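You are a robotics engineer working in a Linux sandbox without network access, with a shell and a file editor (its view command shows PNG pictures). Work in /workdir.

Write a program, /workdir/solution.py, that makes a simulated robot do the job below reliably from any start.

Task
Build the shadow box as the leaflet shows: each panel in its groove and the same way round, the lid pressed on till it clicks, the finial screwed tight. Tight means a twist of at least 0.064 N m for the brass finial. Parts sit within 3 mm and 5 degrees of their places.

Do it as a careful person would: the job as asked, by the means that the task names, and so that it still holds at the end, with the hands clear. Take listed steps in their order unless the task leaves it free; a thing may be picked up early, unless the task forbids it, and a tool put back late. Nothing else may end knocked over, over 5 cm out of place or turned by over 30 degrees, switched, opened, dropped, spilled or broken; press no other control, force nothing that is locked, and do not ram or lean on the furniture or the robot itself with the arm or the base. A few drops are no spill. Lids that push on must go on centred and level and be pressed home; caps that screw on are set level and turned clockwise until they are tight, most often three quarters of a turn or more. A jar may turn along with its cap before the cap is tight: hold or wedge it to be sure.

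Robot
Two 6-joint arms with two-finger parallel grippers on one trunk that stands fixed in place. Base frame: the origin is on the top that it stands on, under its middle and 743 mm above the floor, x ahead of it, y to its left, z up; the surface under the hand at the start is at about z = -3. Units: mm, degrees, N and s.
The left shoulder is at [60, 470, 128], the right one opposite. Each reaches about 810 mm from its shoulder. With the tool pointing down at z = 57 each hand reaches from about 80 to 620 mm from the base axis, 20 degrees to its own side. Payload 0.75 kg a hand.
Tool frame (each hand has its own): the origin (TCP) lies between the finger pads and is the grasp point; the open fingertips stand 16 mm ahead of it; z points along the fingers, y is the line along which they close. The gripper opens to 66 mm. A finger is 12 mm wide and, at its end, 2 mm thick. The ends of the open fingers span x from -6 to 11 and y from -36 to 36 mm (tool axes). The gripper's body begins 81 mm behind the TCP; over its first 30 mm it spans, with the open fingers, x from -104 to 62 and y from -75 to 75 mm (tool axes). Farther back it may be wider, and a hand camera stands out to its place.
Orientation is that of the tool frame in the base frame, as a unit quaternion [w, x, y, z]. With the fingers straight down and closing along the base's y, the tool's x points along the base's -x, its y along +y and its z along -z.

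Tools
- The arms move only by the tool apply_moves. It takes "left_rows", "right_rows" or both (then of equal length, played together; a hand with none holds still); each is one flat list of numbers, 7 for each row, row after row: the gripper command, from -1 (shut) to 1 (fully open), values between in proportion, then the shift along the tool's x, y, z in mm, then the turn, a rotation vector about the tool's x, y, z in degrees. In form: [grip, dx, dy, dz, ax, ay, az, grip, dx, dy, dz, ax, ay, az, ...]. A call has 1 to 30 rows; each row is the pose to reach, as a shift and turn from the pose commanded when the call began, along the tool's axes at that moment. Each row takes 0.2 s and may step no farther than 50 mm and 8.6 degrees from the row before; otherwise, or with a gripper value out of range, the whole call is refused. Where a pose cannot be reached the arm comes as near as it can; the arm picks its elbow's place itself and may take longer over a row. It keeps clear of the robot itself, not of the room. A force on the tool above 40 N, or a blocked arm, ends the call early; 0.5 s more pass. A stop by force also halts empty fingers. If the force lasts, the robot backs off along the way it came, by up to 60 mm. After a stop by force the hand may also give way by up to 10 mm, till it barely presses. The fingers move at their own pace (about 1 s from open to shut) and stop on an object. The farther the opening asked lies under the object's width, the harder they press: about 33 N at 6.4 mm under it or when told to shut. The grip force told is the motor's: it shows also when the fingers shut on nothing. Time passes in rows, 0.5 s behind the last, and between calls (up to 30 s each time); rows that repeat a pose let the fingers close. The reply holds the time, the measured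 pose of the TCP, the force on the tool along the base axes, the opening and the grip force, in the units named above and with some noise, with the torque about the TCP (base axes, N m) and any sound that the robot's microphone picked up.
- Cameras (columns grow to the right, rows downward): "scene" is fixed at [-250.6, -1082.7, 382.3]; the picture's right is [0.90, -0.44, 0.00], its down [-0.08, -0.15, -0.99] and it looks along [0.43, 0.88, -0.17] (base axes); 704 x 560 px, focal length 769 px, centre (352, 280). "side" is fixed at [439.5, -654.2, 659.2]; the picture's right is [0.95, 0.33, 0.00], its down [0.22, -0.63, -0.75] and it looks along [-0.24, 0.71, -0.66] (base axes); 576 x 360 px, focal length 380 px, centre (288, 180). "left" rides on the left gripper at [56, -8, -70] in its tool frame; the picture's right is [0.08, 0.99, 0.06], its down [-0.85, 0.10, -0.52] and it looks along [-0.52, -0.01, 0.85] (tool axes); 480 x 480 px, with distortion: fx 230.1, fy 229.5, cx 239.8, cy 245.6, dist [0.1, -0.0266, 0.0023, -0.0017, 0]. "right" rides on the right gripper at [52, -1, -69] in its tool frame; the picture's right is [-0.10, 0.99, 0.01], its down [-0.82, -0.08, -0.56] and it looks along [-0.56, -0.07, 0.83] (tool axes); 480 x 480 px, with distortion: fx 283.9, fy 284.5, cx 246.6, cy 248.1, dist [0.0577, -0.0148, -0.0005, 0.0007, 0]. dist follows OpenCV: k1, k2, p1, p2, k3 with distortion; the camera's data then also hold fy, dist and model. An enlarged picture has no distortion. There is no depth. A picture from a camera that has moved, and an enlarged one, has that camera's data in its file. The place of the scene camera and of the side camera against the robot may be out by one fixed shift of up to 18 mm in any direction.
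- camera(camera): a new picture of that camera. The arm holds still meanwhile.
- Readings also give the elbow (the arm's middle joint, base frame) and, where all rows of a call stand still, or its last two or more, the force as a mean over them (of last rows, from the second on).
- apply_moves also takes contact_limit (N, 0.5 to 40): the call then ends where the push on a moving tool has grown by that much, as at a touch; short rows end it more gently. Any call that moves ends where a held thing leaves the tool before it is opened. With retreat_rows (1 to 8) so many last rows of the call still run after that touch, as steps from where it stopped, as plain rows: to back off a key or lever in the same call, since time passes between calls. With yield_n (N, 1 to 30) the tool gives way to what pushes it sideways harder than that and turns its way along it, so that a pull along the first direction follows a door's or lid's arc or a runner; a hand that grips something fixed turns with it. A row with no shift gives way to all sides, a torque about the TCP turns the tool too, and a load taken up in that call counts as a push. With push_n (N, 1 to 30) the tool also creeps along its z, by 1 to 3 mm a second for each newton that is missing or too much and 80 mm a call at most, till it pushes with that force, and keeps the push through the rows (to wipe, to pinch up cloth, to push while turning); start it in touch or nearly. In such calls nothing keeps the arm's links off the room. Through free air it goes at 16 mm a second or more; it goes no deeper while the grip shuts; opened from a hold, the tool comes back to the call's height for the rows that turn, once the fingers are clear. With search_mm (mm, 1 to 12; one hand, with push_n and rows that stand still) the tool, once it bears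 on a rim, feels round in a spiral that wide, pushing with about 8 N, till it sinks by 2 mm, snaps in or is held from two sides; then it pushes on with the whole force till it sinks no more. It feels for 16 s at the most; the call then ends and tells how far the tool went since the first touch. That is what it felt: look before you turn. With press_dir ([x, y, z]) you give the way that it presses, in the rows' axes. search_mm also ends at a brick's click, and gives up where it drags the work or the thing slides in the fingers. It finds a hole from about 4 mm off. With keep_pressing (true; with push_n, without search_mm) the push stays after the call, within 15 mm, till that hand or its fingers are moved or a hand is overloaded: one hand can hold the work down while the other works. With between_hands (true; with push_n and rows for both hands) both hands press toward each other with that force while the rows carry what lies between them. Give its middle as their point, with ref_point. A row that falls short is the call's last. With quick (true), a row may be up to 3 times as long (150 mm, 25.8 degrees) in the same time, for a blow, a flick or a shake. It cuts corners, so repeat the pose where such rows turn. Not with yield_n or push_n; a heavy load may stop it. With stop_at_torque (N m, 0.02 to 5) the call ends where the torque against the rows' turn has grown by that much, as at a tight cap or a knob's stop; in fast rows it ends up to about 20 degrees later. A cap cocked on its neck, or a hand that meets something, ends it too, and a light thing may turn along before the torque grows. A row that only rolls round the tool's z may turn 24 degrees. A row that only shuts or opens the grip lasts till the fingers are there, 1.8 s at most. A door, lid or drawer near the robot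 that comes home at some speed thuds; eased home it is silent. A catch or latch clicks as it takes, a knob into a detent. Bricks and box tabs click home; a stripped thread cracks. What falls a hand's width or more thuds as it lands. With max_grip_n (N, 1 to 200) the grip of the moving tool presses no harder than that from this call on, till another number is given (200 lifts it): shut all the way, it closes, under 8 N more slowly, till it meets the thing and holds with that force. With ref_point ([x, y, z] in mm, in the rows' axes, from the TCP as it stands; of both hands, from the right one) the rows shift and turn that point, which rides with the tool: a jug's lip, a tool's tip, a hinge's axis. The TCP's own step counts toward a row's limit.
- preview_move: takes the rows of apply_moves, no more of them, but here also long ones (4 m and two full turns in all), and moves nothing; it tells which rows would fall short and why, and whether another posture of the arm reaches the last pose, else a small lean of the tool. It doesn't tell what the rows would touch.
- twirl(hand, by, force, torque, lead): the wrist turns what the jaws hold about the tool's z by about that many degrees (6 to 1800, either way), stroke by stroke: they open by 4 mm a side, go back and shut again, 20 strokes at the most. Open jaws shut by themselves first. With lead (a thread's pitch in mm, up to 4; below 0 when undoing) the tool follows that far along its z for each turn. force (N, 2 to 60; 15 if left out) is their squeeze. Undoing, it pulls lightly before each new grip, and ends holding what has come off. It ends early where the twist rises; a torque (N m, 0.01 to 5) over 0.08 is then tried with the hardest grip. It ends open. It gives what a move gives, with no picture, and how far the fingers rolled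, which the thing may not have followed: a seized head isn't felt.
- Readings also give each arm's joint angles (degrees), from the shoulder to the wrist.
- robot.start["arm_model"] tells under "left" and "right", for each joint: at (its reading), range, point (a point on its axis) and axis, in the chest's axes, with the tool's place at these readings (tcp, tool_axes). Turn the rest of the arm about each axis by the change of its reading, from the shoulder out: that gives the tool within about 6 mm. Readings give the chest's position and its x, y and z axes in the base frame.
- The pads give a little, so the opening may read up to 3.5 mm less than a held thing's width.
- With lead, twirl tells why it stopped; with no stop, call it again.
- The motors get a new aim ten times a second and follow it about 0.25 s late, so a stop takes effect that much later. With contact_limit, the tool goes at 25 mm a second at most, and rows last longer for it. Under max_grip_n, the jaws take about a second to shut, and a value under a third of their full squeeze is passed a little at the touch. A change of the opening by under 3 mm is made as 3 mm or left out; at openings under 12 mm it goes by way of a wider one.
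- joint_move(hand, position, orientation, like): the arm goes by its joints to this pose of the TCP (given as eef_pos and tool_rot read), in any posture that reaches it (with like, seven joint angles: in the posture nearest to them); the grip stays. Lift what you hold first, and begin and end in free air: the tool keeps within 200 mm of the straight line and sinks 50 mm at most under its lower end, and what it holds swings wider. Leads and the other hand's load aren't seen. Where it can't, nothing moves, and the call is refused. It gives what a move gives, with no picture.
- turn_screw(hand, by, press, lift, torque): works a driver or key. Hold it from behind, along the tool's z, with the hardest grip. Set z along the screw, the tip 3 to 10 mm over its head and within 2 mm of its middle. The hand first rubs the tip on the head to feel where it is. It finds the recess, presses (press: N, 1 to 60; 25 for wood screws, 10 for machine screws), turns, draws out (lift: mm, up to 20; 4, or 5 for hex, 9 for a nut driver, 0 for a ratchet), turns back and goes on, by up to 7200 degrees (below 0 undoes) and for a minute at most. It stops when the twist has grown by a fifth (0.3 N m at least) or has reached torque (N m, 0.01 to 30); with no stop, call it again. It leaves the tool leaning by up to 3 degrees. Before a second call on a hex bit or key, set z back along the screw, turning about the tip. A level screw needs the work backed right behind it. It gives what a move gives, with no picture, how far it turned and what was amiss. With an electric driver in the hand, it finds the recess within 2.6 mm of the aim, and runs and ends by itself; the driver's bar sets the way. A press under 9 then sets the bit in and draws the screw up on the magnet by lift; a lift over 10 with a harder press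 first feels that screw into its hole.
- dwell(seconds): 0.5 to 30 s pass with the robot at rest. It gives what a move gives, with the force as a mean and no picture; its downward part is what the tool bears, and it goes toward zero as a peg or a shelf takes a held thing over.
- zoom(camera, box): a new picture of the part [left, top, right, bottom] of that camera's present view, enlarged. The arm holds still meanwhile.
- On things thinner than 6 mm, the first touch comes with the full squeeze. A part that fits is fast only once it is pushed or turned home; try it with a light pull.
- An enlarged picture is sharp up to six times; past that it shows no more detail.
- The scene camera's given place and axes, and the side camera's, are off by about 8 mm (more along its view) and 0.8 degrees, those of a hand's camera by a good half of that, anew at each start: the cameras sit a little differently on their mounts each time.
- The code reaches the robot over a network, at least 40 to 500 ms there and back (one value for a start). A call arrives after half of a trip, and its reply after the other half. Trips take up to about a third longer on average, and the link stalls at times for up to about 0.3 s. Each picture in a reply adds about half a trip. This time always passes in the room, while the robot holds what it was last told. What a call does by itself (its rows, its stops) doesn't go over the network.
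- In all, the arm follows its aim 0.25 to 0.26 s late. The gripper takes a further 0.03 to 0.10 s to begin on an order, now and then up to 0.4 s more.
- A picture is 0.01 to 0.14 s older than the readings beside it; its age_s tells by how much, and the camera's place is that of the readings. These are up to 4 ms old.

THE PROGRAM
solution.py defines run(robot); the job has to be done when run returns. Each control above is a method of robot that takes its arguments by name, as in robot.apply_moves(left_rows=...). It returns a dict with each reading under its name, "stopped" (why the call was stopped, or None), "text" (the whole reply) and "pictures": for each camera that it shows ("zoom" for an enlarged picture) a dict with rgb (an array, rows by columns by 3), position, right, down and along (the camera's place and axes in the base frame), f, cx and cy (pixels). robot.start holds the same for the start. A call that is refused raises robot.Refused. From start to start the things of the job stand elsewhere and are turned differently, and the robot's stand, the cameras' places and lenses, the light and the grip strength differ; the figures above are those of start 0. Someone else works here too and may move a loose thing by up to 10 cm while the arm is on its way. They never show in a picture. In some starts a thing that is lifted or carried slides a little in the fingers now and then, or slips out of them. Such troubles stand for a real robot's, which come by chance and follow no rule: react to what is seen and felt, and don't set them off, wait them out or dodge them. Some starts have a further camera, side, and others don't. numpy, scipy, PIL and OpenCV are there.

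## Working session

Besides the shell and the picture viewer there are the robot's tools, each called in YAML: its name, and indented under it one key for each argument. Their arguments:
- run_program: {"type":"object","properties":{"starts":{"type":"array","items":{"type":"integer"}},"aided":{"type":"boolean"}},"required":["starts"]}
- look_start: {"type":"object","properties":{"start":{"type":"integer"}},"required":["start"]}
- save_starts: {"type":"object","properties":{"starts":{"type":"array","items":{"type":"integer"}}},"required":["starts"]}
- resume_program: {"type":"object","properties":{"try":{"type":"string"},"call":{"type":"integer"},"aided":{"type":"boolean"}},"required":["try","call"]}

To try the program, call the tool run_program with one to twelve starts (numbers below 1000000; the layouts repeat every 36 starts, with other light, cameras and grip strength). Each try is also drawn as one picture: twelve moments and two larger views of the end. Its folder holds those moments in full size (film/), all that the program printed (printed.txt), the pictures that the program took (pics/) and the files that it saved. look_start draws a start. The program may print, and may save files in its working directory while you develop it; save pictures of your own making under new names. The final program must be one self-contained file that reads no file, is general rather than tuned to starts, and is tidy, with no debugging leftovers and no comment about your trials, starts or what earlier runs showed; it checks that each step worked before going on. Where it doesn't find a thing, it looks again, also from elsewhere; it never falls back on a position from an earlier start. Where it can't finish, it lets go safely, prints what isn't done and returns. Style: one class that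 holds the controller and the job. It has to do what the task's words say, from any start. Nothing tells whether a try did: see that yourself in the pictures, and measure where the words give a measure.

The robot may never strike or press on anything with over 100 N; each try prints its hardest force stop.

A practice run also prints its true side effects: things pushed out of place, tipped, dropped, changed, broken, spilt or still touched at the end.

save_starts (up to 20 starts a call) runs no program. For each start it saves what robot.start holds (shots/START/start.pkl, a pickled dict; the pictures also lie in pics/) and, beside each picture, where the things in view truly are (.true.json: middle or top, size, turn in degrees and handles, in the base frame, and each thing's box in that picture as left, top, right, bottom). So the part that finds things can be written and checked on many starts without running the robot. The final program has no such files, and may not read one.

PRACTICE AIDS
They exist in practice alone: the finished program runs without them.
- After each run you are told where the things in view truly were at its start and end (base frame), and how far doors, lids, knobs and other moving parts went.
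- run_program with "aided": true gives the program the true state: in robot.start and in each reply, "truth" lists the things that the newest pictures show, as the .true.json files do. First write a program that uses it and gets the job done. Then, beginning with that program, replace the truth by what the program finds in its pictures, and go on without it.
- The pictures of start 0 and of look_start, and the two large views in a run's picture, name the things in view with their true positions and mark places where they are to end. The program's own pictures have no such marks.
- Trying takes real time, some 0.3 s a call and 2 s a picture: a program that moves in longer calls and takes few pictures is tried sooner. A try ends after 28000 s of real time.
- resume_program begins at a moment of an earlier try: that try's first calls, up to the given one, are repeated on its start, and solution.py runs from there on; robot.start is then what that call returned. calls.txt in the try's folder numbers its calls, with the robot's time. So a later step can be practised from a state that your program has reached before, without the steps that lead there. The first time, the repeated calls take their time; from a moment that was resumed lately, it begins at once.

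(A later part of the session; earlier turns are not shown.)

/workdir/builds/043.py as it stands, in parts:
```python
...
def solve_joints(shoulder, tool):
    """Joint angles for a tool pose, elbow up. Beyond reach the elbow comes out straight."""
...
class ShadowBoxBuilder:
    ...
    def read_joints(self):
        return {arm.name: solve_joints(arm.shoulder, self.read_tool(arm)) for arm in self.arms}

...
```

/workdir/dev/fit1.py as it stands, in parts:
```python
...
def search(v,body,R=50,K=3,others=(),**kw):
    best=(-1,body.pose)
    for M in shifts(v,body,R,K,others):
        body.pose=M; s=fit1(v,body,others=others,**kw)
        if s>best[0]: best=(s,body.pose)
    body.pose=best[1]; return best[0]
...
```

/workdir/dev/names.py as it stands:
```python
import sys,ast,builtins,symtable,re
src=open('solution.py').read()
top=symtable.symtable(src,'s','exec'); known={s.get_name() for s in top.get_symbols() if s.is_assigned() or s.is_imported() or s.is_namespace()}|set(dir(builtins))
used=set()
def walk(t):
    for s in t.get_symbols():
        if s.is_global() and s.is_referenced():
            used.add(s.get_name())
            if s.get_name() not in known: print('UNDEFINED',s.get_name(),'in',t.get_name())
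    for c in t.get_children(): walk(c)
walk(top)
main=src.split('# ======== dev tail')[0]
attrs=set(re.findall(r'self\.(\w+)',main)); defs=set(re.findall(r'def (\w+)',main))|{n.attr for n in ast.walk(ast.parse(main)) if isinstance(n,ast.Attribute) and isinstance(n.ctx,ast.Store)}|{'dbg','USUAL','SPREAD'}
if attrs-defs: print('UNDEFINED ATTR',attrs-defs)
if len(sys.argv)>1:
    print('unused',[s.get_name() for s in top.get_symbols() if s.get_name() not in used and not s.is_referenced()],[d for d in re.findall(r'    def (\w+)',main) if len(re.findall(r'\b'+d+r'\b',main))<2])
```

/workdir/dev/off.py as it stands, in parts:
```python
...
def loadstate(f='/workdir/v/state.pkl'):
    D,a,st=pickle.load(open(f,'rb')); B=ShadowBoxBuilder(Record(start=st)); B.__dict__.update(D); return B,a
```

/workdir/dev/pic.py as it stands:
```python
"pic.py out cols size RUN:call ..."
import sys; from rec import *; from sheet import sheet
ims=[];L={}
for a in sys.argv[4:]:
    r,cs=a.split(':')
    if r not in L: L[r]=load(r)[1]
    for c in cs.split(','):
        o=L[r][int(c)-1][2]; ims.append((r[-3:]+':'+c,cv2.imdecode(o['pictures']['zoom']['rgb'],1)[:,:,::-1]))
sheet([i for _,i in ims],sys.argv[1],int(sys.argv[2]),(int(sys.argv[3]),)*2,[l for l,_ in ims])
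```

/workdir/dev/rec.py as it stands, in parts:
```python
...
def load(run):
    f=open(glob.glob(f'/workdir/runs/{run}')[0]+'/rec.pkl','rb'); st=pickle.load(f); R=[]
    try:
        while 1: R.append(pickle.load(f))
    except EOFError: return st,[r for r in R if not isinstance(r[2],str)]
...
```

resume_program:
  try: "042_start174"
  call: 316
  aided: true

```text
start 174: the program ran to its end; ended at 794 s after 22 calls; force stops 0; side effects: shadow sky is still touched; picture: runs/043_start174/film.png
truly, at the start (base frame, mm): grooved case middle [269.0, 58.0, 52.0], turned 158.0 degrees; sky panel middle [289.0, -293.0, 49.0], turned 80.0 degrees; hills panel middle [215.0, -280.0, 49.0], turned 80.0 degrees; village panel middle [382.0, 231.0, 49.0], turned 81.0 degrees; forest panel middle [252.0, -286.0, 49.0], turned 80.0 degrees; stag panel middle [290.0, 245.0, 49.0], turned 81.0 degrees; clear pane middle [336.0, 238.0, 49.0], turned 81.0 degrees; gabled lid middle [158.0, -269.0, 38.0], turned 80.0 degrees; brass finial middle [169.0, 327.0, 8.0], turned 137.0 degrees; shadow box leaflet middle [499.0, -75.0, 131.0], turned -102.0 degrees; slotted board middle [313.0, 242.0, 6.0], turned -99.0 degrees; panel board middle [211.0, -279.0, 6.0], turned -100.0 degrees
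truly, at the end (base frame, mm): grooved case middle [198.0, -1.0, 52.0], turned 179.0 degrees; sky panel middle [268.0, -94.0, 64.0], turned -160.0 degrees; hills panel middle [215.0, -280.0, 49.0], turned 79.0 degrees; village panel middle [382.0, 231.0, 49.0], turned 81.0 degrees; forest panel middle [251.0, -287.0, 49.0], turned 79.0 degrees; stag panel middle [290.0, 245.0, 49.0], turned 81.0 degrees; clear pane middle [336.0, 238.0, 49.0], turned 81.0 degrees; gabled lid middle [157.0, -269.0, 38.0], turned 79.0 degrees; brass finial middle [169.0, 327.0, 8.0], turned 137.0 degrees; shadow box leaflet middle [499.0, -75.0, 131.0], turned -102.0 degrees; panel board middle [210.0, -279.0, 6.0], turned -101.0 degrees; slotted board middle [313.0, 242.0, 6.0], turned -99.0 degrees
left [-59.2   0.   -7. ] -45 table -0.07687347226767037 edge [323.  -30.   11.3]
in [323.4 -29.4   5.  308.4 -38.3  21.5] 24.0   TRUE sky panel [275.0, -93.0, 6.0] -158.0 82 [-2.0, 14.0]
adv [319.4 -31.8   4.4 304.5 -40.7  21. ] 24.0   TRUE sky panel [275.0, -93.0, 6.0] -158.0 82 [-2.0, 14.0]
adv [315.5 -32.    1.3 300.7 -40.8  17.8] 23.8   TRUE sky panel [274.0, -93.0, 6.0] -158.0 82 [-2.0, 14.0]
shut [311.8 -36.2  12.4 305.1 -40.3  20.2] 11.1   TRUE sky panel [271.0, -95.0, 11.0] -160.0 90 [-2.0, 24.0]
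up [306.4 -37.5  32.3 301.7 -40.4  37.8] 7.8   TRUE sky panel [268.0, -96.0, 21.0] -159.0 90 [-2.0, 44.0]
up [295.6 -42.9  61.2 293.3 -44.3  63.9] 3.8   TRUE sky panel [263.0, -99.0, 35.0] -160.0 89 [-2.0, 72.0]
up [288.2 -43.3 103.9 287.3 -43.9 105. ] 1.6   TRUE sky panel [268.0, -94.0, 64.0] -160.0 84 [12.0, 116.0]
```

```bash
cd /workdir; grep -E "hand over|approach|hover| in | seen|FAIL fit|see.*forest" runs/042_start172/log.txt | tail -12 | tr -s ' ' | sed 's/ t[0-9]*\]/]/; s/ cpu.*//' | cut -c1-150;  grep -E "hand over|FAIL fit|facing" runs/042_start175/log.txt | head -8 | tr -s ' '; grep -B3 "FAIL clear_hands out" runs/042_start173/log.txt | cut -c1-120 | head -5; ls runs/042_start172/r*forest* | tail -3; grep -n "zoom" runs/042_start170/calls.txt | awk -F: '$1>500 && $1<524{printf $1" "}'
```

```text
[1059] hand over 5.70 62.61 [ 0. 0. -10.] [-47.3 18.5 82.6 -79.7 83.5 115.5] [ 100.8 -11.2 134. -109.1 62.2 -67.7]
[1066] see 1066 r forest panel 0.97 89 [ 1.2 -1.3 0.3 -0.4 -0.3 -0.1] misfit 0.01
[1071] approach [13. -2. -3.5 0.2] [ 7. -1.7 -0.6 -0. ] [ 4.4 -1.1 -1. -0.2] [ 3.2 -0.6 -0. -0.1]
[1088] see 1083 l forest panel 0.71 421 [-1. 0.7 -0.3 -0.1 0.4 -0. ] misfit 0.29
[1088] see 1088 l forest panel 0.80 415 [-0.1 0.1 -0.1 0.1 0.1 0. ] misfit 0.51
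[1094] see 1094 l forest panel 0.72 490 [-1. -0.3 -4.4 -0.6 -2.8 0. ] misfit 0.13
[1098] see 1098 l forest panel 0.77 452 [-0. -0.2 -0.2 0. 0.1 -0.1] misfit 0.75
[1104] hover [ 1. 5.5 -5.5 -0.9] [ 2.8 1.7 -5.7 -0.8] [ 0.8 0.3 -5.3 -0.2] [ 0.1 1.6 -5.4 0.1] [ 0.8 0.6 -4.1 0. ] [-0.8 0.8 -2. 0.1]
[1105] in [-70.8 0.1 15.1 69.8 0.4 -2.1]
[1108] see 1108 l forest panel 0.68 531 [ -0.9 -0.3 0.1 -0.5 -11.5 -0.2] misfit 0.21
[1108] seen [-57.1 5.2 -10.4 84. -0.3 1.6]
[1108] FAIL fit_panel the forest panel did not enter its groove
[146 t334] FAIL fit_panel dev drop
[216 t493] hand over -3.44 65.31 [ 0. 0. -10.] [ 73. -14.3 117.4 19.2 15.6 -2.7] [-55.6 10.1 73. -32.8 91. 47.8]
[243 t556] hand over 75.08 25.61 [ 0. 0. -91.6] [ -67.6 6.7 87.2 24.4 20.1 -116.8] [ 22.9 27. 96.2 103.8 110.5 -29.2]
[270 t622] hand over 2.06 29.77 [ 0. 0. -10.] [ 55.3 -11.6 111.4 39.8 18.7 0.2] [ -35.9 29.5 90.4 -105.4 92.6 79.2]
[298 t687] FAIL fit_panel out of reach for the left arm
[314 t730] FAIL fit_panel out of reach for the left arm
[330 t770] FAIL fit_panel out of reach for the left arm
[346 t812] FAIL fit_panel out of reach for the left arm
[953 t2518] FAIL fit_panel stopped in row 14 (left hand): the held thing left the tool; the commanded pose is now the me
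[953 t2518] > recover stag panel cpu 267 scale 1.0307
[953 t2518] > clear_hands cpu 267 scale 1.0307
[956 t2523] FAIL clear_hands out of reach for the left arm
runs/042_start172/r989_forest.jpg
runs/042_start172/r995_forest.jpg
runs/042_start172/r999_forest.jpg
504 507 511 514 517 520 523 
```

```bash
cd /workdir && for s in 172 169 176; do echo == $s; grep -E "hover| in | down| seen|hold " runs/042_start$s/log.txt | tr -s ' ' | sed 's/ t[0-9]*\]/]/; s/ cpu.*//' | awk '/hold/{h=$0} /hover/{a=$0} / in /{b=$0} / seen/{n=split($0,x,/[ \]]+/); if (x[n-1]>-2 || x[n-4]>-2) print h"\n"a"\n"b" "$0}' | cut -c1-200 | head -9; done; ./py dev/pic.py v/a.png 4 300 042_start170:507,511,520 042_start172:1108
```

```text
== 172
[797] hold left 64.31 [ 65.8 1.5 -20.2] 90.00 pinch 0 24
[864] hover [ -2.5 -6.1 -11.2 -1.5] [-2.7 -0.9 -6.2 -0.3] [-2.4 -0.6 -5.2 -0.3] [-1.8 -0.7 -2. -0.2] [ 0.5 -1.2 -2.1 -0.1]
[865] in [-71.9 -1.6 11.1 68.5 -1.5 -7.8] [868] seen [-72.1 0.3 -1.6 68.1 0.8 -21.6]
[797] hold left 64.31 [ 65.8 1.5 -20.2] 90.00 pinch 0 24
[965] hover [-1.7 4.4 -6.5 -0.7] [ 1.4 2. -5.3 -0.5] [ 0.5 1.2 -6. -0.2] [ 1. 0.2 -4.2 0. ] [-1.2 1.1 -2.6 0.1] [-0.1 -0.1 -1.6 0.1]
[966] in [-71.1 -0.4 13.4 69.6 -0. -2.6] [969] seen [-55.6 0.3 -8.9 85.6 0.2 1.8]
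[797] hold left 64.31 [ 65.8 1.5 -20.2] 90.00 pinch 0 24
[1005] hover [-1.5 4.2 -7.3 -1. ] [ 6.2 2.6 -6.3 -0.7] [ 3.1 1.9 -4.8 -0.5] [ 3. 0.6 -3. -0.4] [ 1.5 0.8 -0.5 -0.3] [ 0.2 0.5 -0.7 -0.2]
[1006] in [-70.9 0.5 14.7 69.6 0.4 -4. ] [1009] seen [-57.2 -0.6 -8.8 84.1 0.7 1.1]
== 169
[169] hold right 3.07 [ 21.8 0. -10. ] 0.00 0 24
[194] hover [1.8 0.9 4.6 0.2] [-0.2 -1.7 -4. 0.3] [-1.5 -0.1 -1.9 -0.1] [-0.6 -0.3 1.2 -0.2]
[195] in [-74. -0.8 12.5 70.9 -0.9 -0.7] [198] seen [-69. 0.5 -0.8 76.5 -1.3 -0.3]
== 176
[271] hold left 3.99 [ 0. 0. -10.] 0.00 0 24
[294] hover [ 0.4 -1. -1.2 0.1]
[295] in [-70.7 -0.6 7.2 68.1 -0.1 -5.1] [298] seen [-68.7 0.2 2.2 69.7 -0.5 -13.6]
```

View /workdir/v/a.png

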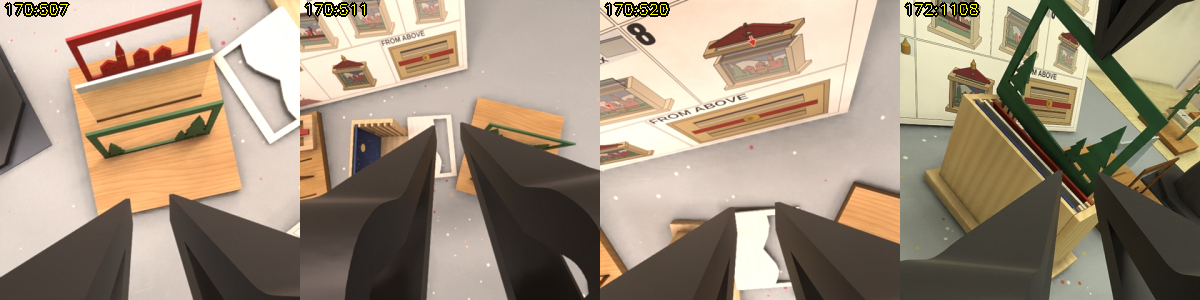

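```bash
cd /workdir && for s in 172 173; do grep -E "hover|approach|left the tool.\]|hold |hand over" runs/042_start$s/log.txt | tr -s ' ' | sed 's/ t[0-9]*\]/]/; s/ cpu.*//; s/\(hover\|approach\) \(\[[^]]*\]\).*/\1\2/; s/\(hold [a-z]*\).*/\1/; s/hand over.*/HO/; s/TEXT.*(\(.*\) hand).*/SLIP \1/; s/approach/a/; s/hover/h/' | tr '\n' ' '; echo; echo; done; grep -nE "joint_move" runs/042_start172/calls.txt | cut -c1-40
```

```text
[116] a[-4.1 0.7 2.9 -0.1] [122] a[ 1.7 1.6 -5.1 -0.3] [130] hold left [139] a[-0.4 0.1 0.5 0.1] [169] hold left [178] a[1.4 0.7 0.8 0.4] [207] hold left [216] a[ 0.3 -0.3 0.2 0. ] [231] HO [242] a[ 6. 0.1 -2.7 0.5] [269] HO [280] a[ 1.2 -1.3 0.2 0.3] [313] h[-0.2 0.3 2.6 -0.1] [321] a[ 0. -0.5 -1.4 0.2] [330] hold left [339] a[-0.3 -0.6 0. -0. ] [401] hold left [410] a[ 1. -0.7 0.3 0. ] [427] HO [437] a[ 4. 8.2 -0.5 -0.9] [467] h[ 0.5 1.9 -3.9 -0.6] [475] a[-0.4 -0.9 0. 0.2] [484] hold right [493] a[-3.2 -2. -4.4 -0.4] [541] hold right [550] a[-3.8 8.2 0.6 -1.4] [596] hold right [605] a[-1.2 6.3 -4.4 -0.3] [621] HO [631] a[ 0. 1.4 2. -0.3] [661] h[ 1.9 0.7 -1.5 0. ] [669] a[-0.3 -0.5 0.6 -0.3] [678] hold left [687] a[-0.9 -1.3 1.4 0.1] [738] hold left [747] a[-1.8 0.6 1.2 -0. ] [797] hold left [806] a[-0.8 -0.7 0.3 -0.2] [823] HO [833] a[ 3.5 15.7 -4.4 -2.2] [864] h[ -2.5 -6.1 -11.2 -1.5] [892] HO [903] a[-0.4 0.1 -0.1 0.3] [920] HO [932] a[ 8.6 -9.1 4.4 -1.5] [965] h[-1.7 4.4 -6.5 -0.7] [1005] h[-1.5 4.2 -7.3 -1. ] [1031] HO [1041] a[ 0.1 -0. -0.6 0.1] [1059] HO [1071] a[13. -2. -3.5 0.2] [1104] h[ 1. 5.5 -5.5 -0.9] 

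[110] a[-0.9 1.8 3. -0.3] [115] a[-2.9 -0.2 -1.1 -0.5] [122] hold right [131] a[-1.1 -0.3 -0.7 0.1] [192] hold right [201] a[0.1 0.3 0.1 0.2] [217] HO [227] a[ 1.1 -1.2 0.7 0.1] [245] HO [257] a[-0.2 0.2 0.3 -0.1] [288] h[1.5 0.1 0.6 0.2] [296] a[-0.7 -0.3 -1.6 -0.4] [306] hold left [315] a[ 0.3 0.2 1.3 -0.2] [369] hold right [378] a[-0. -1. 0.5 0.1] [620] hold left [629] a[ 1.6 4.2 -2.9 0.9] [659] h[ 3.6 3.1 -3.9 0.3] [667] a[1.7 1.1 2.9 0.2] [675] hold left [684] a[ 0.1 -3.6 -1.5 0.7] [727] hold left [736] a[ 0.7 -3.3 -1. 0.5] [752] h[ 2.9 3.1 -4.3 0.2] [760] a[1.6 0.7 6.6 0.2] [768] hold right [777] a[ 0.6 -0.4 -0.2 0. ] [837] hold right [846] a[ 0.9 0.3 -0.2 0. ] [871] h[ 0.4 0.8 -2.2 -0.2] [879] a[-0.2 -0.2 3.9 -0.1] [888] hold left [897] a[-0.8 -2.1 -1.4 0.6] [940] hold left [949] a[-0.4 -3.4 -2.3 0.8] [1030] hold left [1091] hold right [1100] a[-5.1 -0.8 -0.9 0.2] [1125] h[-1. 0.1 -3.6 -0.3] [1133] a[-1.4 -0.2 3.2 0.2] [1142] hold left [1151] a[-0.8 0.1 1.2 0.1] [1197] hold right [1206] a[-4. -0.1 -0.7 0.2] [1250] FAIL drag there is no hold on [1250] FAIL take_panel there is no hold on [1250] FAIL fit_panel there is no hold on [1286] hold right [1296] a[-0.3 0. -4.8 -0.2] [1340] FAIL drag there is no hold on [1340] FAIL take_panel there is no hold on [1340] FAIL fit_panel there is no hold on [1373] FAIL drag there is no hold on [1373] FAIL take_panel there is no hold on [1373] FAIL fit_panel there is no hold on 

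6:6 15.3 s joint_move
20:20 31.0 s joint_move
186:186 405.2 s joint_move
756:756 1684.8 s joint_move
```

```bash
cd /workdir && cat > v/j.py <<'E'
from rec import *
import numpy as np,sys
R=load(sys.argv[1])[1]
for a,s in (('left',1),('right',-1)):
    last=None
    for i,(n,k,o) in enumerate(R):
        if a+'_rows' in k:
            p=np.array(o[a+'_eef_pos'])
            if np.linalg.norm(p-(240,290*s,330))<40 and abs(o[a+'_tool_rot'][2])>.99:
                if last is None or np.linalg.norm(p-last)>4: print(a[0],i+1,p.round(),end='; '); last=p
    print()
E
./py v/j.py 042_start172 | tr -s ' '; cat > v/k.py <<'E'
from off import *
import re
for f in sorted(glob.glob(f'/workdir/runs/{sys.argv[1]}/state*.pkl'),key=lambda f:int(re.findall(r'\d+',f)[-1])):
    B,_=loadstate(f); print(f.split('state')[-1][:-4],*[(solve_joints(a.shoulder,a.command)-B.read_joints()[a.name]).round(1) for a in B.arms])
E
./py v/k.py 042_start172 | tr -s ' '
```

```text
l 1 [238. 290. 332.]; l 58 [235. 301. 337.]; l 90 [236. 300. 332.]; l 697 [242. 289. 336.]; l 698 [237. 301. 332.]; l 936 [234. 283. 321.]; l 937 [235. 303. 330.]; l 1030 [238. 299. 332.]; 
r 4 [ 239. -290. 332.]; r 82 [ 234. -284. 329.]; r 98 [ 232. -284. 333.]; r 207 [ 235. -285. 329.]; r 822 [ 237. -287. 325.]; 
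105 [-0. -0.6 0.2 0.7 -0.3 0.2] [ 0.2 -0.7 -1. -0.1 -0.1 -0.5]
128 [-0.2 -1.2 0.1 0.1 -0.5 0.4] [ 0.2 -0.7 -1. -0.1 -0.1 -0.5]
142 [ 0.1 -1. -1.1 -0.1 0. 0. ] [ 0.2 -0.7 -1. -0.1 -0.1 -0.5]
169 [-0.4 -0.4 -0.6 0.2 0.1 0.1] [ 0.5 -1. -0.7 -0.2 -0.3 -0.5]
180 [ 0.3 -1.2 -0.8 -0. 0.1 0. ] [ 0.5 -1. -0.7 -0.2 -0.4 -0.4]
207 [-0. -0.8 -0. 0. -0.1 0.6] [ 0.8 -1.6 -0.2 -0.1 -0.6 -0.6]
244 [-0.4 -0.9 -0.6 -0.5 -0.2 0.2] [ 0.2 -1.4 -0.6 -1.3 0.6 0.4]
256 [-0.3 -0.2 -0.9 0.3 -0.1 0.4] [ 0.3 -1.6 -1.2 0.1 -0.3 -0.1]
327 [-0.3 -1.7 -1.2 -0.2 0.2 0.1] [ 0.8 -1.1 -0.8 -0. -0.2 0.4]
342 [ 0. -0.9 -0.9 -0.1 -0.3 -0.1] [ 0.8 -0.8 -1.2 -0.5 -0.4 -0.5]
401 [ 0.1 -1. 0.2 -0.2 -0.1 -0.4] [ 0.7 -1.4 -1.3 -0.3 -0.4 -0.7]
482 [-0. -0.8 0.3 -1.1 -0.1 0.7] [ 0.5 -0.7 -2.4 -0.6 0.8 0.1]
496 [-0.5 -0.4 -0.9 0.2 0.2 0. ] [ 0.4 -1.2 -1.7 -0. 0.1 -0.6]
541 [-0.3 -0.8 -0.1 0.2 -0.2 -0. ] [ 0.9 -1. -1.3 -0.5 -0.2 -0.4]
553 [-0.3 -0.8 -0.1 0.2 -0.2 -0. ] [ 0.6 -0.7 -1.7 1. 0.3 -0.6]
596 [-0.3 -0.8 0.1 -0.2 -0.2 0.2] [ 0.5 -1.1 -1.6 -0.2 -0.1 -0.2]
675 [-0.3 -2. -0.7 -0.1 -0.1 0.2] [ 0.7 -1.2 -0.6 0.4 -0.1 -0.2]
692 [-0. -0.6 -0.7 -0.2 -0.1 0. ] [ 0.4 -0.6 -1.3 -0.2 -0.4 -0.8]
738 [ 0.3 -1.1 0.2 -0. -0.3 -0.3] [ 0.7 -1.2 -1.3 -0.2 -0.4 -0.7]
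752 [-0.3 -0.5 -0.8 -0.1 0. 0.2] [ 0.7 -1.2 -1.3 -0.2 -0.2 -0.7]
797 [-0.5 -0.8 -0.1 0.2 -0.1 0.3] [ 1.1 -1.6 -1.6 -0.4 -0.3 -1.2]
868 [-0. -1. 0.2 0.8 -0.1 0.2] [ 1.2 -1.9 -2.3 -1.2 0.7 -0.4]
880 [-0.9 -1. -1. 0.6 0.2 -0.3] [ 0.6 -1.4 -1.4 -0.2 -0.1 -0.3]
969 [-0.6 -0.9 0.1 0.3 0.4 0.3] [ 0.7 -1.8 -1.1 -1.4 0.1 -0. ]
979 [-0.3 -0.1 -0.8 0.2 -0.1 0.4] [ 0.4 -1.8 -1.2 0.1 0.2 -1. ]
1009 [-0. -1.1 0.3 0.6 -0.1 -0.1] [ 0.8 -1.5 -1.9 -1.4 0.4 -0.3]
1019 [-0.3 -0.1 -1.3 0.1 0.2 0.4] [ 0.6 -1.3 -1.8 -0.2 0.2 -0.9]
1113 [ 0.4 -0.7 -0.3 -0.2 0.1 0.2] [ 1.1 -0.2 -4.3 -1.3 1.5 -0.8]
1114 [ 0.4 -0.7 -0.4 -0.2 0.1 0.2] [ 0.4 -1.6 -1.3 0.1 -0.1 -0.8]
```

```bash
cd /workdir && cat > v/h.py <<'E'
import glob,re,numpy as np,sys
good=[]
for f in sorted(glob.glob(f'/workdir/runs/{sys.argv[1]}_*/log.txt')):
    sh=[]
    for l in open(f):
        m=re.search(r'^\[(\d+).*(see|MISS) \d+ . (\w+) pane\w* ([\d.]+) (\d+)',l)
        if m: sh=[s for s in sh if s[0]==m[1]]+[(m[1],m[3],float(m[4]),int(m[5]))]
        m=re.search(r'located \[(.*?)\] ([\d.]+) true \[(.*)\] (\d+)',l)
        if m:
            d=np.linalg.norm(np.array(m[1].split(),float)-np.array(m[3].split(','),float))
            if d>9: print(f[-11:-8],sh[0][:2],round(d),[s[2:] for s in sh])
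            else: good.append((sorted(s[2] for s in sh)[-2:],sh[0][1]))
print(len(good),sorted(good)[:8])
E
./py v/h.py 042; grep -c "located False" runs/042*/log.txt | sed 's/.*start//; s/.log.txt//' | tr '\n' ' '
```

```text
169 ('333', 'clear') 501 [(0.98, 56), (0.91, 54), (0.92, 43)]
170 ('326', 'hills') 141 [(0.62, 251), (0.33, 130), (0.3, 225)]
170 ('380', 'hills') 199 [(0.89, 185), (0.66, 66), (0.62, 58)]
170 ('423', 'hills') 198 [(0.54, 239), (0.47, 226), (0.26, 98)]
170 ('468', 'hills') 178 [(0.6, 395), (0.49, 342), (0.85, 88)]
170 ('523', 'hills') 208 [(0.75, 160), (0.52, 135), (0.49, 110)]
171 ('392', 'clear') 135 [(0.82, 149), (0.32, 147), (0.37, 139)]
173 ('368', 'clear') 240 [(0.95, 79), (0.58, 96), (0.4, 81)]
173 ('619', 'clear') 199 [(0.9, 159), (0.48, 150), (0.46, 116)]
173 ('725', 'clear') 204 [(0.55, 191), (0.53, 187), (0.82, 57)]
173 ('836', 'clear') 183 [(0.74, 175), (0.92, 133), (0.88, 145)]
173 ('939', 'clear') 186 [(0.87, 209), (0.83, 89), (0.94, 136)]
173 ('1010', 'stag') 19 [(0.77, 516), (0.17, 529), (0.21, 406)]
173 ('1090', 'clear') 15 [(0.85, 113), (0.86, 100), (0.51, 154)]
173 ('1196', 'clear') 185 [(0.79, 195), (0.67, 112), (0.85, 144)]
173 ('1249', 'clear') 181 [(0.82, 155), (0.68, 118), (0.74, 73)]
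173 ('1285', 'clear') 171 [(0.8, 170), (0.71, 159), (0.83, 72)]
173 ('1339', 'clear') 177 [(0.91, 199), (0.99, 101), (0.89, 173)]
173 ('1372', 'clear') 179 [(0.81, 206), (0.79, 133), (0.89, 125)]
176 ('520', 'clear') 27 [(0.7, 212), (0.07, 42), (0.21, 141)]
178 ('698', 'clear') 107 [(0.68, 210), (0.69, 192), (0.96, 184)]
178 ('926', 'clear') 182 [(0.81, 222), (0.62, 195), (0.04, 202)]
46 [([0.66, 0.99], 'clear'), ([0.69, 0.97], 'clear'), ([0.73, 0.83], 'stag'), ([0.78, 0.81], 'village'), ([0.79, 0.85], 'stag'), ([0.8, 0.86], 'stag'), ([0.8, 0.87], 'village'), ([0.8, 0.99], 'sky')]
168:0 169:1 170:2 171:0 172:0 173:13 174:0 175:0 176:2 177:0 178:3 179:40 
```

```bash
cd /workdir && wc -l src/*.py && cat build.sh && cat src/a_geometry.py src/b_shapes.py
```

```text
   159 src/a_geometry.py
   154 src/b_shapes.py
   164 src/c_vision.py
   341 src/d_estimate.py
   260 src/e_motion.py
   327 src/f_job.py
   233 src/g_fallen.py
   216 src/h_top.py
    70 src/i_run.py
  1924 total
#!/bin/bash
# build.sh [clean]: concatenates src into solution.py (with the dev tail unless clean); keeps a copy under the next run number
cd /workdir; mkdir -p builds; n=$(printf %03d $((10#$(ls runs | tail -1 | cut -c1-3)+1)))
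cat src/[a-y]_*.py > builds/$n.py
if [ "$1" = clean ]; then cp builds/$n.py solution.py; else cat builds/$n.py dev/tail.py $1 > solution.py; fi
python -c "import ast;ast.parse(open('solution.py').read())" && echo built $n $(wc -l < builds/$n.py) lines
python dev/names.py
"""Builds the shadow box: six panels into their grooves, the lid pressed on, the finial screwed tight.

Every part is a union of convex solids whose edges are fitted to the hand cameras' pictures. All
sightings go into one least-squares estimate, which also yields the errors of the joint readings and
of the camera mounts. One hand carries a part while the other hand's camera watches it.

Lengths are in mm and poses are 4 x 4 matrices. Angles are in degrees, except in twists
(a shift and a rotation vector in radians, six numbers).
"""
import itertools
from functools import lru_cache, partial
from types import SimpleNamespace as Record

import cv2
import numpy as np
from numpy.linalg import inv, norm
from scipy import ndimage
from scipy.linalg import block_diag
from scipy.optimize import linear_sum_assignment
from scipy.spatial import ConvexHull
from scipy.spatial.transform import Rotation

# ---------------------------------------------------------------------------------------- poses


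def shift(x=0.0, y=0.0, z=0.0):
    offset = np.stack(np.broadcast_arrays(x, y, z), -1)
    pose = np.tile(np.eye(4), offset.shape[:-1] + (1, 1))
    pose[..., :3, 3] = offset
    return pose


def turn(i, j, degrees):
    pose = shift(np.zeros(np.shape(degrees)))
    pose[..., i, i] = pose[..., j, j] = np.cos(np.radians(degrees))
    pose[..., j, i] = np.sin(np.radians(degrees))
    pose[..., i, j] = -pose[..., j, i]
    return pose


rx, ry, rz = partial(turn, 1, 2), partial(turn, 2, 0), partial(turn, 0, 1)
DOWN = ry(180)
FLIPS = np.array([np.eye(4), rx(180), ry(180), rz(180)])
UP = np.array([0, 0, 1.0])


def apply(pose, points):
    """Points taken through a pose, or through each of a stack of poses."""
    offset = pose[:3, 3] if pose.ndim == 2 else pose[..., None, :3, 3]
    return np.asarray(points, float) @ np.swapaxes(pose[..., :3, :3], -1, -2) + offset


def twist(goal, pose):
    """The shift and the turn about its own origin that take pose to goal."""
    return np.r_[goal[:3, 3] - pose[:3, 3], Rotation.from_matrix(goal[:3, :3] @ pose[:3, :3].T).as_rotvec()]


def nudge(pose, step):
    moved = shift(*(pose[:3, 3] + step[:3]))
    moved[:3, :3] = cv2.Rodrigues(np.asarray(step[3:], float))[0] @ pose[:3, :3]
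    return moved


def swing(axes, pivots, point):
    """Twists at a point (columns) for one radian about each of some axes."""
    return np.hstack([np.cross(axes, point - pivots), axes]).T


def unit(vectors):
    return vectors / norm(vectors, axis=-1, keepdims=True)


def angle(a, b):
    return np.degrees(np.arccos(np.clip((unit(a) * unit(b)).sum(-1), -1, 1)))


def heading(pose):
    return np.degrees(np.arctan2(pose[..., 1, 0], pose[..., 0, 0]))


def lean(pose):
    return angle(pose[..., :3, 2], UP)


def grid(*values):
    return [a.ravel() for a in np.meshgrid(*values, indexing='ij')]


# ---------------------------------------------------------------------------------------- the arms

SIDES = {'left': 1, 'right': -1}
UPPER_ARM, FOREARM, HAND = np.hypot(300, 60), 300.0, 199.7
BEND = np.degrees(np.arctan2(60, 300))
JOINT_LOW = np.array([-150, -45, 28, -110, 12, -168])
JOINT_HIGH = np.array([150, 63, 168, 110, 119, 168])
RAISED = np.array([0, -3, 68, 0, 108, 0])
STROKE = 158  # the tool rolls so far either way when it screws
EMPTY = 0.5  # shut fingers read less than this
FINGERTIP = np.array([4.4, 0, 15])  # between the ends of the fingers, in the tool's frame
AWKWARD = 150  # a hold that costs more than this is not tried
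NARROW = 13  # an opening at which the fingers hide little
SAG = np.array([0, -0.17, -0.13, -0.6, -0.6, 0])  # degrees of command per N m of weight
FRICTION = np.array([0.3, 0.45, 0.35, 0.08, 0.05, 0.2])  # degrees by which a joint trails its command


def links(shoulder, q):
    """Frames of the waist, upper arm, forearm, forearm roll, wrist and tool for joint angles q."""
    q = np.moveaxis(q, -1, 0)
    waist = shift(*shoulder) @ rz(q[0])
    upper = waist @ ry(q[1])
    fore = upper @ shift(60, 0, 300) @ ry(q[2])
    roll = fore @ shift(z=FOREARM) @ rz(q[3])
    wrist = roll @ ry(q[4])
    return np.array([waist, upper, fore, roll, wrist, wrist @ shift(z=HAND) @ rz(q[5])])


def joint_axes(frames):
    return frames[range(6), :3, [2, 1, 1, 2, 1, 2]], frames[:, :3, 3]


def solve_joints(shoulder, tool):
    """Joint angles for a tool pose, elbow up. Beyond reach the elbow comes out straight."""
    wrist = tool[..., :3, 3] - HAND * tool[..., :3, 2] - shoulder
    span = norm(wrist, axis=-1)
    waist = np.degrees(np.arctan2(wrist[..., 1], wrist[..., 0]))
    slope, at_shoulder, at_wrist = np.degrees(np.arccos(np.clip([
        wrist[..., 2] / span,
        (span ** 2 + UPPER_ARM ** 2 - FOREARM ** 2) / (2 * span * UPPER_ARM),
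        (span ** 2 + FOREARM ** 2 - UPPER_ARM ** 2) / (2 * span * FOREARM)], -1, 1)))
    rest = ry(-slope - at_wrist) @ rz(-waist) @ tool
    return np.stack([waist, slope - at_shoulder - BEND, at_shoulder + at_wrist + BEND, *np.degrees([
        np.arctan2(rest[..., 1, 2], rest[..., 0, 2]), np.arccos(np.clip(rest[..., 2, 2], -1, 1)),
        np.arctan2(rest[..., 2, 1], -rest[..., 2, 0])])], -1)


def within_limits(q, slack=0.0):
    return ((q > JOINT_LOW - slack) & (q < JOINT_HIGH + slack)).all(-1)


def weight_torques(frames):
    axes, pivots = joint_axes(frames)
    torques = np.zeros(6)
    for link, kg, middle in (1, 0.8, (30, 0, 150)), (2, 0.75, (0, 0, 150)), (5, 0.9, (-8, 0, -110)):
        torques[:link + 1] -= 9.8e-3 * kg * swing(axes, pivots, apply(frames[link], middle))[2, :link + 1]
    return torques


def arm_balls(frames, opening, tips=True):
    """Balls (middles, radii) that cover an arm, with or without its fingertips. Those of the hand come last."""
    hand = [(0, 0, -150, 38), (0, 0, -100, 35), (48, 0, -88, 30), (-78, 0, -110, 36), (-40, 0, -130, 35)]
    for side in 1, -1:
        hand += [(0, 50 * side, -100, 30)]
        hand += [(x, side * (opening / 2 + y), z, r) for x, y, z, r in
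                 [(0, 18, -50, 24)] + [(0, 11, -20, 14), (2, 5, 0, 8), (2, 2, 11, 5)] * tips]
    groups = ((1, [(0, 0, 220, 32), (0, 0, 295, 30)]), (2, [(0, 0, z, 38) for z in range(0, 301, 60)]), (5, hand))
    return (np.concatenate([apply(frames[link], np.array(balls)[:, :3]) for link, balls in groups], -2),
            np.array([ball[3] for _, balls in groups for ball in balls]))


# ---------------------------------------------------------------------------------------- shapes

# Colours against the table's: warmth, its fall with lightness, magenta, their spread; lightness, its spread.
PAINTS = np.array([
    [0.13, 0.0, 0.0, 0.09, 0.2, 0.3],
    [0.41, 0.25, -0.045, 0.15, 0.0, 1.5],
    [0.66, 0.2, 0.0, 0.18, 0.0, 1.5],
    [0.95, 0.0, 0.44, 0.35, 0.0, 9.0],
    [1.12, 0.0, -0.27, 0.32, 0.0, 9.0],
    [0.1, 0.0, 0.0, 0.3, -1.3, 0.45],
    [-0.48, 0.0, 0.08, 0.25, -0.9, 0.7],
    [0.19, 0.25, -0.02, 0.16, 0.0, 0.7],
    [0.05, 0.0, -0.3, 0.2, -0.8, 0.7],
    [0.6, 0.15, 0.02, 0.24, -0.8, 0.45],
    [0.0, 0.0, -0.02, 0.15, 0.1, 0.45],
    [0.5, 0.0, -0.1, 0.4, 0.0, 0.6]])
PAPER, WOOD, OAK, RED, BRASS, BLACK, NAVY, WHITE, GREEN, BROWN, FROST, YELLOW = range(len(PAINTS))

# Nominal sizes; the kit's common scale is measured.
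CASE_TOP, CASE_FLOOR, CASE_INNER, CASE_OUTER, CASE_DEPTH = 112.2, 10.7, 70.75, 77.8, 35.5
GROOVES = 27.5 - 11 * np.arange(6)
PANEL_HALF, PANEL_HEIGHT, PANEL_TOP_IN_SLOT = 70.0, 100.0, 103.2
SLOT_ROWS = ((-25, 25, 75), (-75, -25, 25), (5, 45, 85), (-85, -45, -5))
LID_SKIRT, GABLE_TOP, STUD_TOP = 7.0, 45.0, 51.6
LID_SEAT = CASE_TOP - LID_SKIRT
FINIAL_RADIUS, FINIAL_FOOT = 10.0, 8.0
TIGHT = 0.064  # N m


def box(xs, ys, zs):
    return np.array(list(itertools.product(xs, ys, zs)), float)


def prism(outline, axis, ends):
    return np.vstack([np.insert(np.array(outline, float), axis, end, 1) for end in ends])


def ring(radius, sides=20):
    return radius * rz(np.arange(sides) * 360 / sides)[:, :2, 0]


def both(half):
    return -half, half


def solid(corners, paint=BLACK):
    planes = ConvexHull(corners).equations
    planes = planes[np.unique(np.round(planes, 3) + 0.0, axis=0, return_index=True)[1]]
    on = (np.abs(corners @ planes[:, :3].T + planes[:, 3]) < 1e-3).astype(int)
    return Record(corners=corners, planes=planes, paint=paint, edges=corners[np.argwhere(np.tril(on @ on.T > 1, -1))])


def wire(solids, step):
    """Points on the edges of solids, about a step apart."""
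    points = np.vstack([np.linspace(a, b, int(norm(b - a) / step) + 2) for part in solids for a, b in part.edges])
    return points[np.unique(points // (step / 3), axis=0, return_index=True)[1]]


def distances(points, bodies):
    """How far points lie outside all of some bodies (solid, placing)."""
    flat = points.reshape(-1, 3).T
    gaps = [(planes[:, :3] @ flat + planes[:, 3:]).max(0) for planes in (b.planes @ inv(p) for b, p in bodies)]
    return np.min(gaps, 0).reshape(points.shape[:-1])


def case_shape():
    """Origin under its middle, the back wall at +y. The ribs come last."""
    walls = (CASE_FLOOR, CASE_TOP)
    parts = [box(both(88), both(45.9), (0, CASE_FLOOR)), box(both(CASE_INNER), (31.5, CASE_DEPTH), walls)]
    parts += [box((side * CASE_INNER, side * CASE_OUTER), both(CASE_DEPTH), walls) for side in (1, -1)]
    for side, middle in itertools.product((1, -1), range(-33, 34, 11)):
        outline = [(np.clip(middle + y, -CASE_DEPTH, 32), z)
                   for half, z in ((3.63, CASE_FLOOR), (3.63, CASE_TOP - 6.4), (1.63, CASE_TOP)) for y in both(half)]
        parts.append(prism(outline + [(-CASE_DEPTH, CASE_TOP)] * (middle == -33), 0, (side * 65.7, side * CASE_INNER)))
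    return [solid(part, WOOD) for part in parts]


def panel_shape(paint, sill, *figures):
    """Origin in the middle of its top edge, the front at -y. Figures stand on the frame's sill."""
    parts = [box(both(70), both(1.5), (89, 100)), box(both(70), both(1.5), (0, sill))]
    parts += [box((side * 61, side * 70), both(1.5), (sill, 89)) for side in (1, -1)]
    parts += [prism(np.reshape(figure, (-1, 2)), 1, both(1.5)) for figure in figures]
    return [solid(part - [0, 0, PANEL_HEIGHT], paint) for part in parts]


def panel_rim(inset):
    """Points all round a panel, some way in from its edges; those of the top edge come first."""
    corners = box(both(PANEL_HALF - inset), [0], (-inset, inset - PANEL_HEIGHT))[[0, 2, 3, 1, 0]]
    return np.linspace(corners[:-1], corners[1:], 21, axis=1)[:, 1::2].reshape(-1, 3)


def fir(x, height):
    return [np.array([(-half, foot), (0, tip), (half, foot)]) * height + (x, 18)
            for half, foot, tip in ((0.29, 0.07, 0.65), (0.22, 0.35, 0.85), (0.14, 0.62, 1))]


def lid_shape():
    """Origin in the middle of the skirt's lower rim."""
    plate, skirt = (LID_SKIRT, 12), (0, LID_SKIRT)
    parts = [box(both(62), both(9), plate)]
    for side in 1, -1:
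        parts += [box(both(82.6), (side * 30, side * 40.1), plate), box((side * 62, side * 82.6), both(30), plate),
                  box(both(82.6), (side * 36.1, side * 40.1), skirt), box((side * 78.6, side * 82.6), both(36.1), skirt)]
    gable = prism([(x, z) for half, z in ((76, 12), (76, 16), (11, GABLE_TOP)) for x in both(half)], 1, both(6))
    stud = prism(ring(2.45, 10), 2, (GABLE_TOP, STUD_TOP))
    return [solid(gable, RED), solid(stud, BRASS)] + [solid(part, WOOD) for part in parts]


def finial_shape():
    """Origin in the middle of its barrel, the point at +z."""
    rings = [prism(ring(r), 2, [z]) for r, z in ((FINIAL_RADIUS, -FINIAL_FOOT), (FINIAL_RADIUS, 8), (4.85, 13), (1, 22))]
    return [solid(np.vstack(pair), BRASS) for pair in zip(rings, rings[1:])]


def leaflet_shape():
    """Origin under the middle of its front edge; it leans toward +y. The plan view is printed low on the right."""
    plan = prism([(z * 135 / 265 - y, z) for z in (10, 75) for y in (0, 0.2)], 0, (60, 190))
    return [solid(prism([(0, 0), (135, 265), (193, 0)], 0, both(210)), PAPER), solid(plan, OAK)]


@lru_cache(None)
def finger_shape(opening):
    sections = (((-0.5, 9.3), (-0.8, 1), 15), ((-12.8, 16.4), (2.5, 16.3), -20), ((-24, 22.5), (5, 30), -50))
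    return [solid(np.vstack([box(xs, side * np.add(ys, opening / 2), [z]) for xs, ys, z in pair]))
            for pair in zip(sections, sections[1:]) for side in (1, -1)]


# From the back groove to the front one, each as the leaflet shows it from the front.
PANELS = {
    'sky panel': [solid(box(both(70), both(1.5), (-100, 0)), NAVY),
                  solid(prism(ring(7.3, 12) + (33, -22.2), 1, (-1.51, -1.5)), YELLOW)],
    'hills panel': panel_shape(WHITE, 48, (-61, 48, -61, 63, -50, 66.5, -36, 69, -22, 65.5, 8, 48),
                               (6, 48, 28, 56.5, 46, 60, 61, 57.5, 61, 48)),
    'village panel': panel_shape(RED, 28, (-41, 28, -41, 43.5, -30, 51.5, -19, 43.5, -19, 28),
                                 (-14, 28, -14, 49, -4, 57, 6, 49, 6, 28), (14, 28, 14, 60, 19.5, 80, 25, 60, 25, 28),
                                 (25, 28, 25, 44, 36, 52.5, 48, 44, 48, 28)),
    'forest panel': panel_shape(GREEN, 18, *fir(-50, 58), *fir(-32.3, 26.5), *fir(52, 40)),
    'stag panel': panel_shape(BROWN, 10, (-9, 22, -9, 31, -5, 32.5, 14.5, 32.5, 14.5, 22),
                              (9.5, 32.5, 12.5, 39.5, 16, 41.5, 21.5, 39.5, 21.5, 35.5, 14.5, 32.5),
                              (12.5, 39.5, 8, 48, 10, 49, 15, 41), (14, 41, 16.7, 49, 19, 48, 16.5, 41),
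                              *[(x - 1.6, 10, x - 1.6, 22, x + 1.6, 22, x + 1.6, 10) for x in (-7.3, -2.2, 7, 12.7)]),
    'clear pane': [solid(box(both(70), both(1.5), (-11, 0)), FROST)],
}
HAND_BODY = [solid(box(both(22), both(72), (-112, -83))), solid(box((-104, 62), both(24), (-135, -83))),
             solid(box(both(28), both(32), (-230, -110)))]
# The robot's own mast and arm bases, and the nearest that a wall behind the left base can be.
FIXTURES = [solid(prism(ring(55, 8), 2, (-20, 110))),
            solid(np.vstack([box(both(25), both(25), [100]), box((-350, -150), both(25), [600])]))]
FIXTURES += [solid(part * [1, side, 1]) for side in (1, -1) for part in (
    box((-155, 166), (362, 578), (-20, 8)), box((-130, 0), (412, 528), (0, 75)),
    prism(ring(66, 12) + (60, 470), 2, (0, 150)))]
FIXTURES += [solid(apply(shift(166, 595) @ rz(yaw), box(both(900), (0, 400), both(900)))) for yaw in (0, -14)]
```

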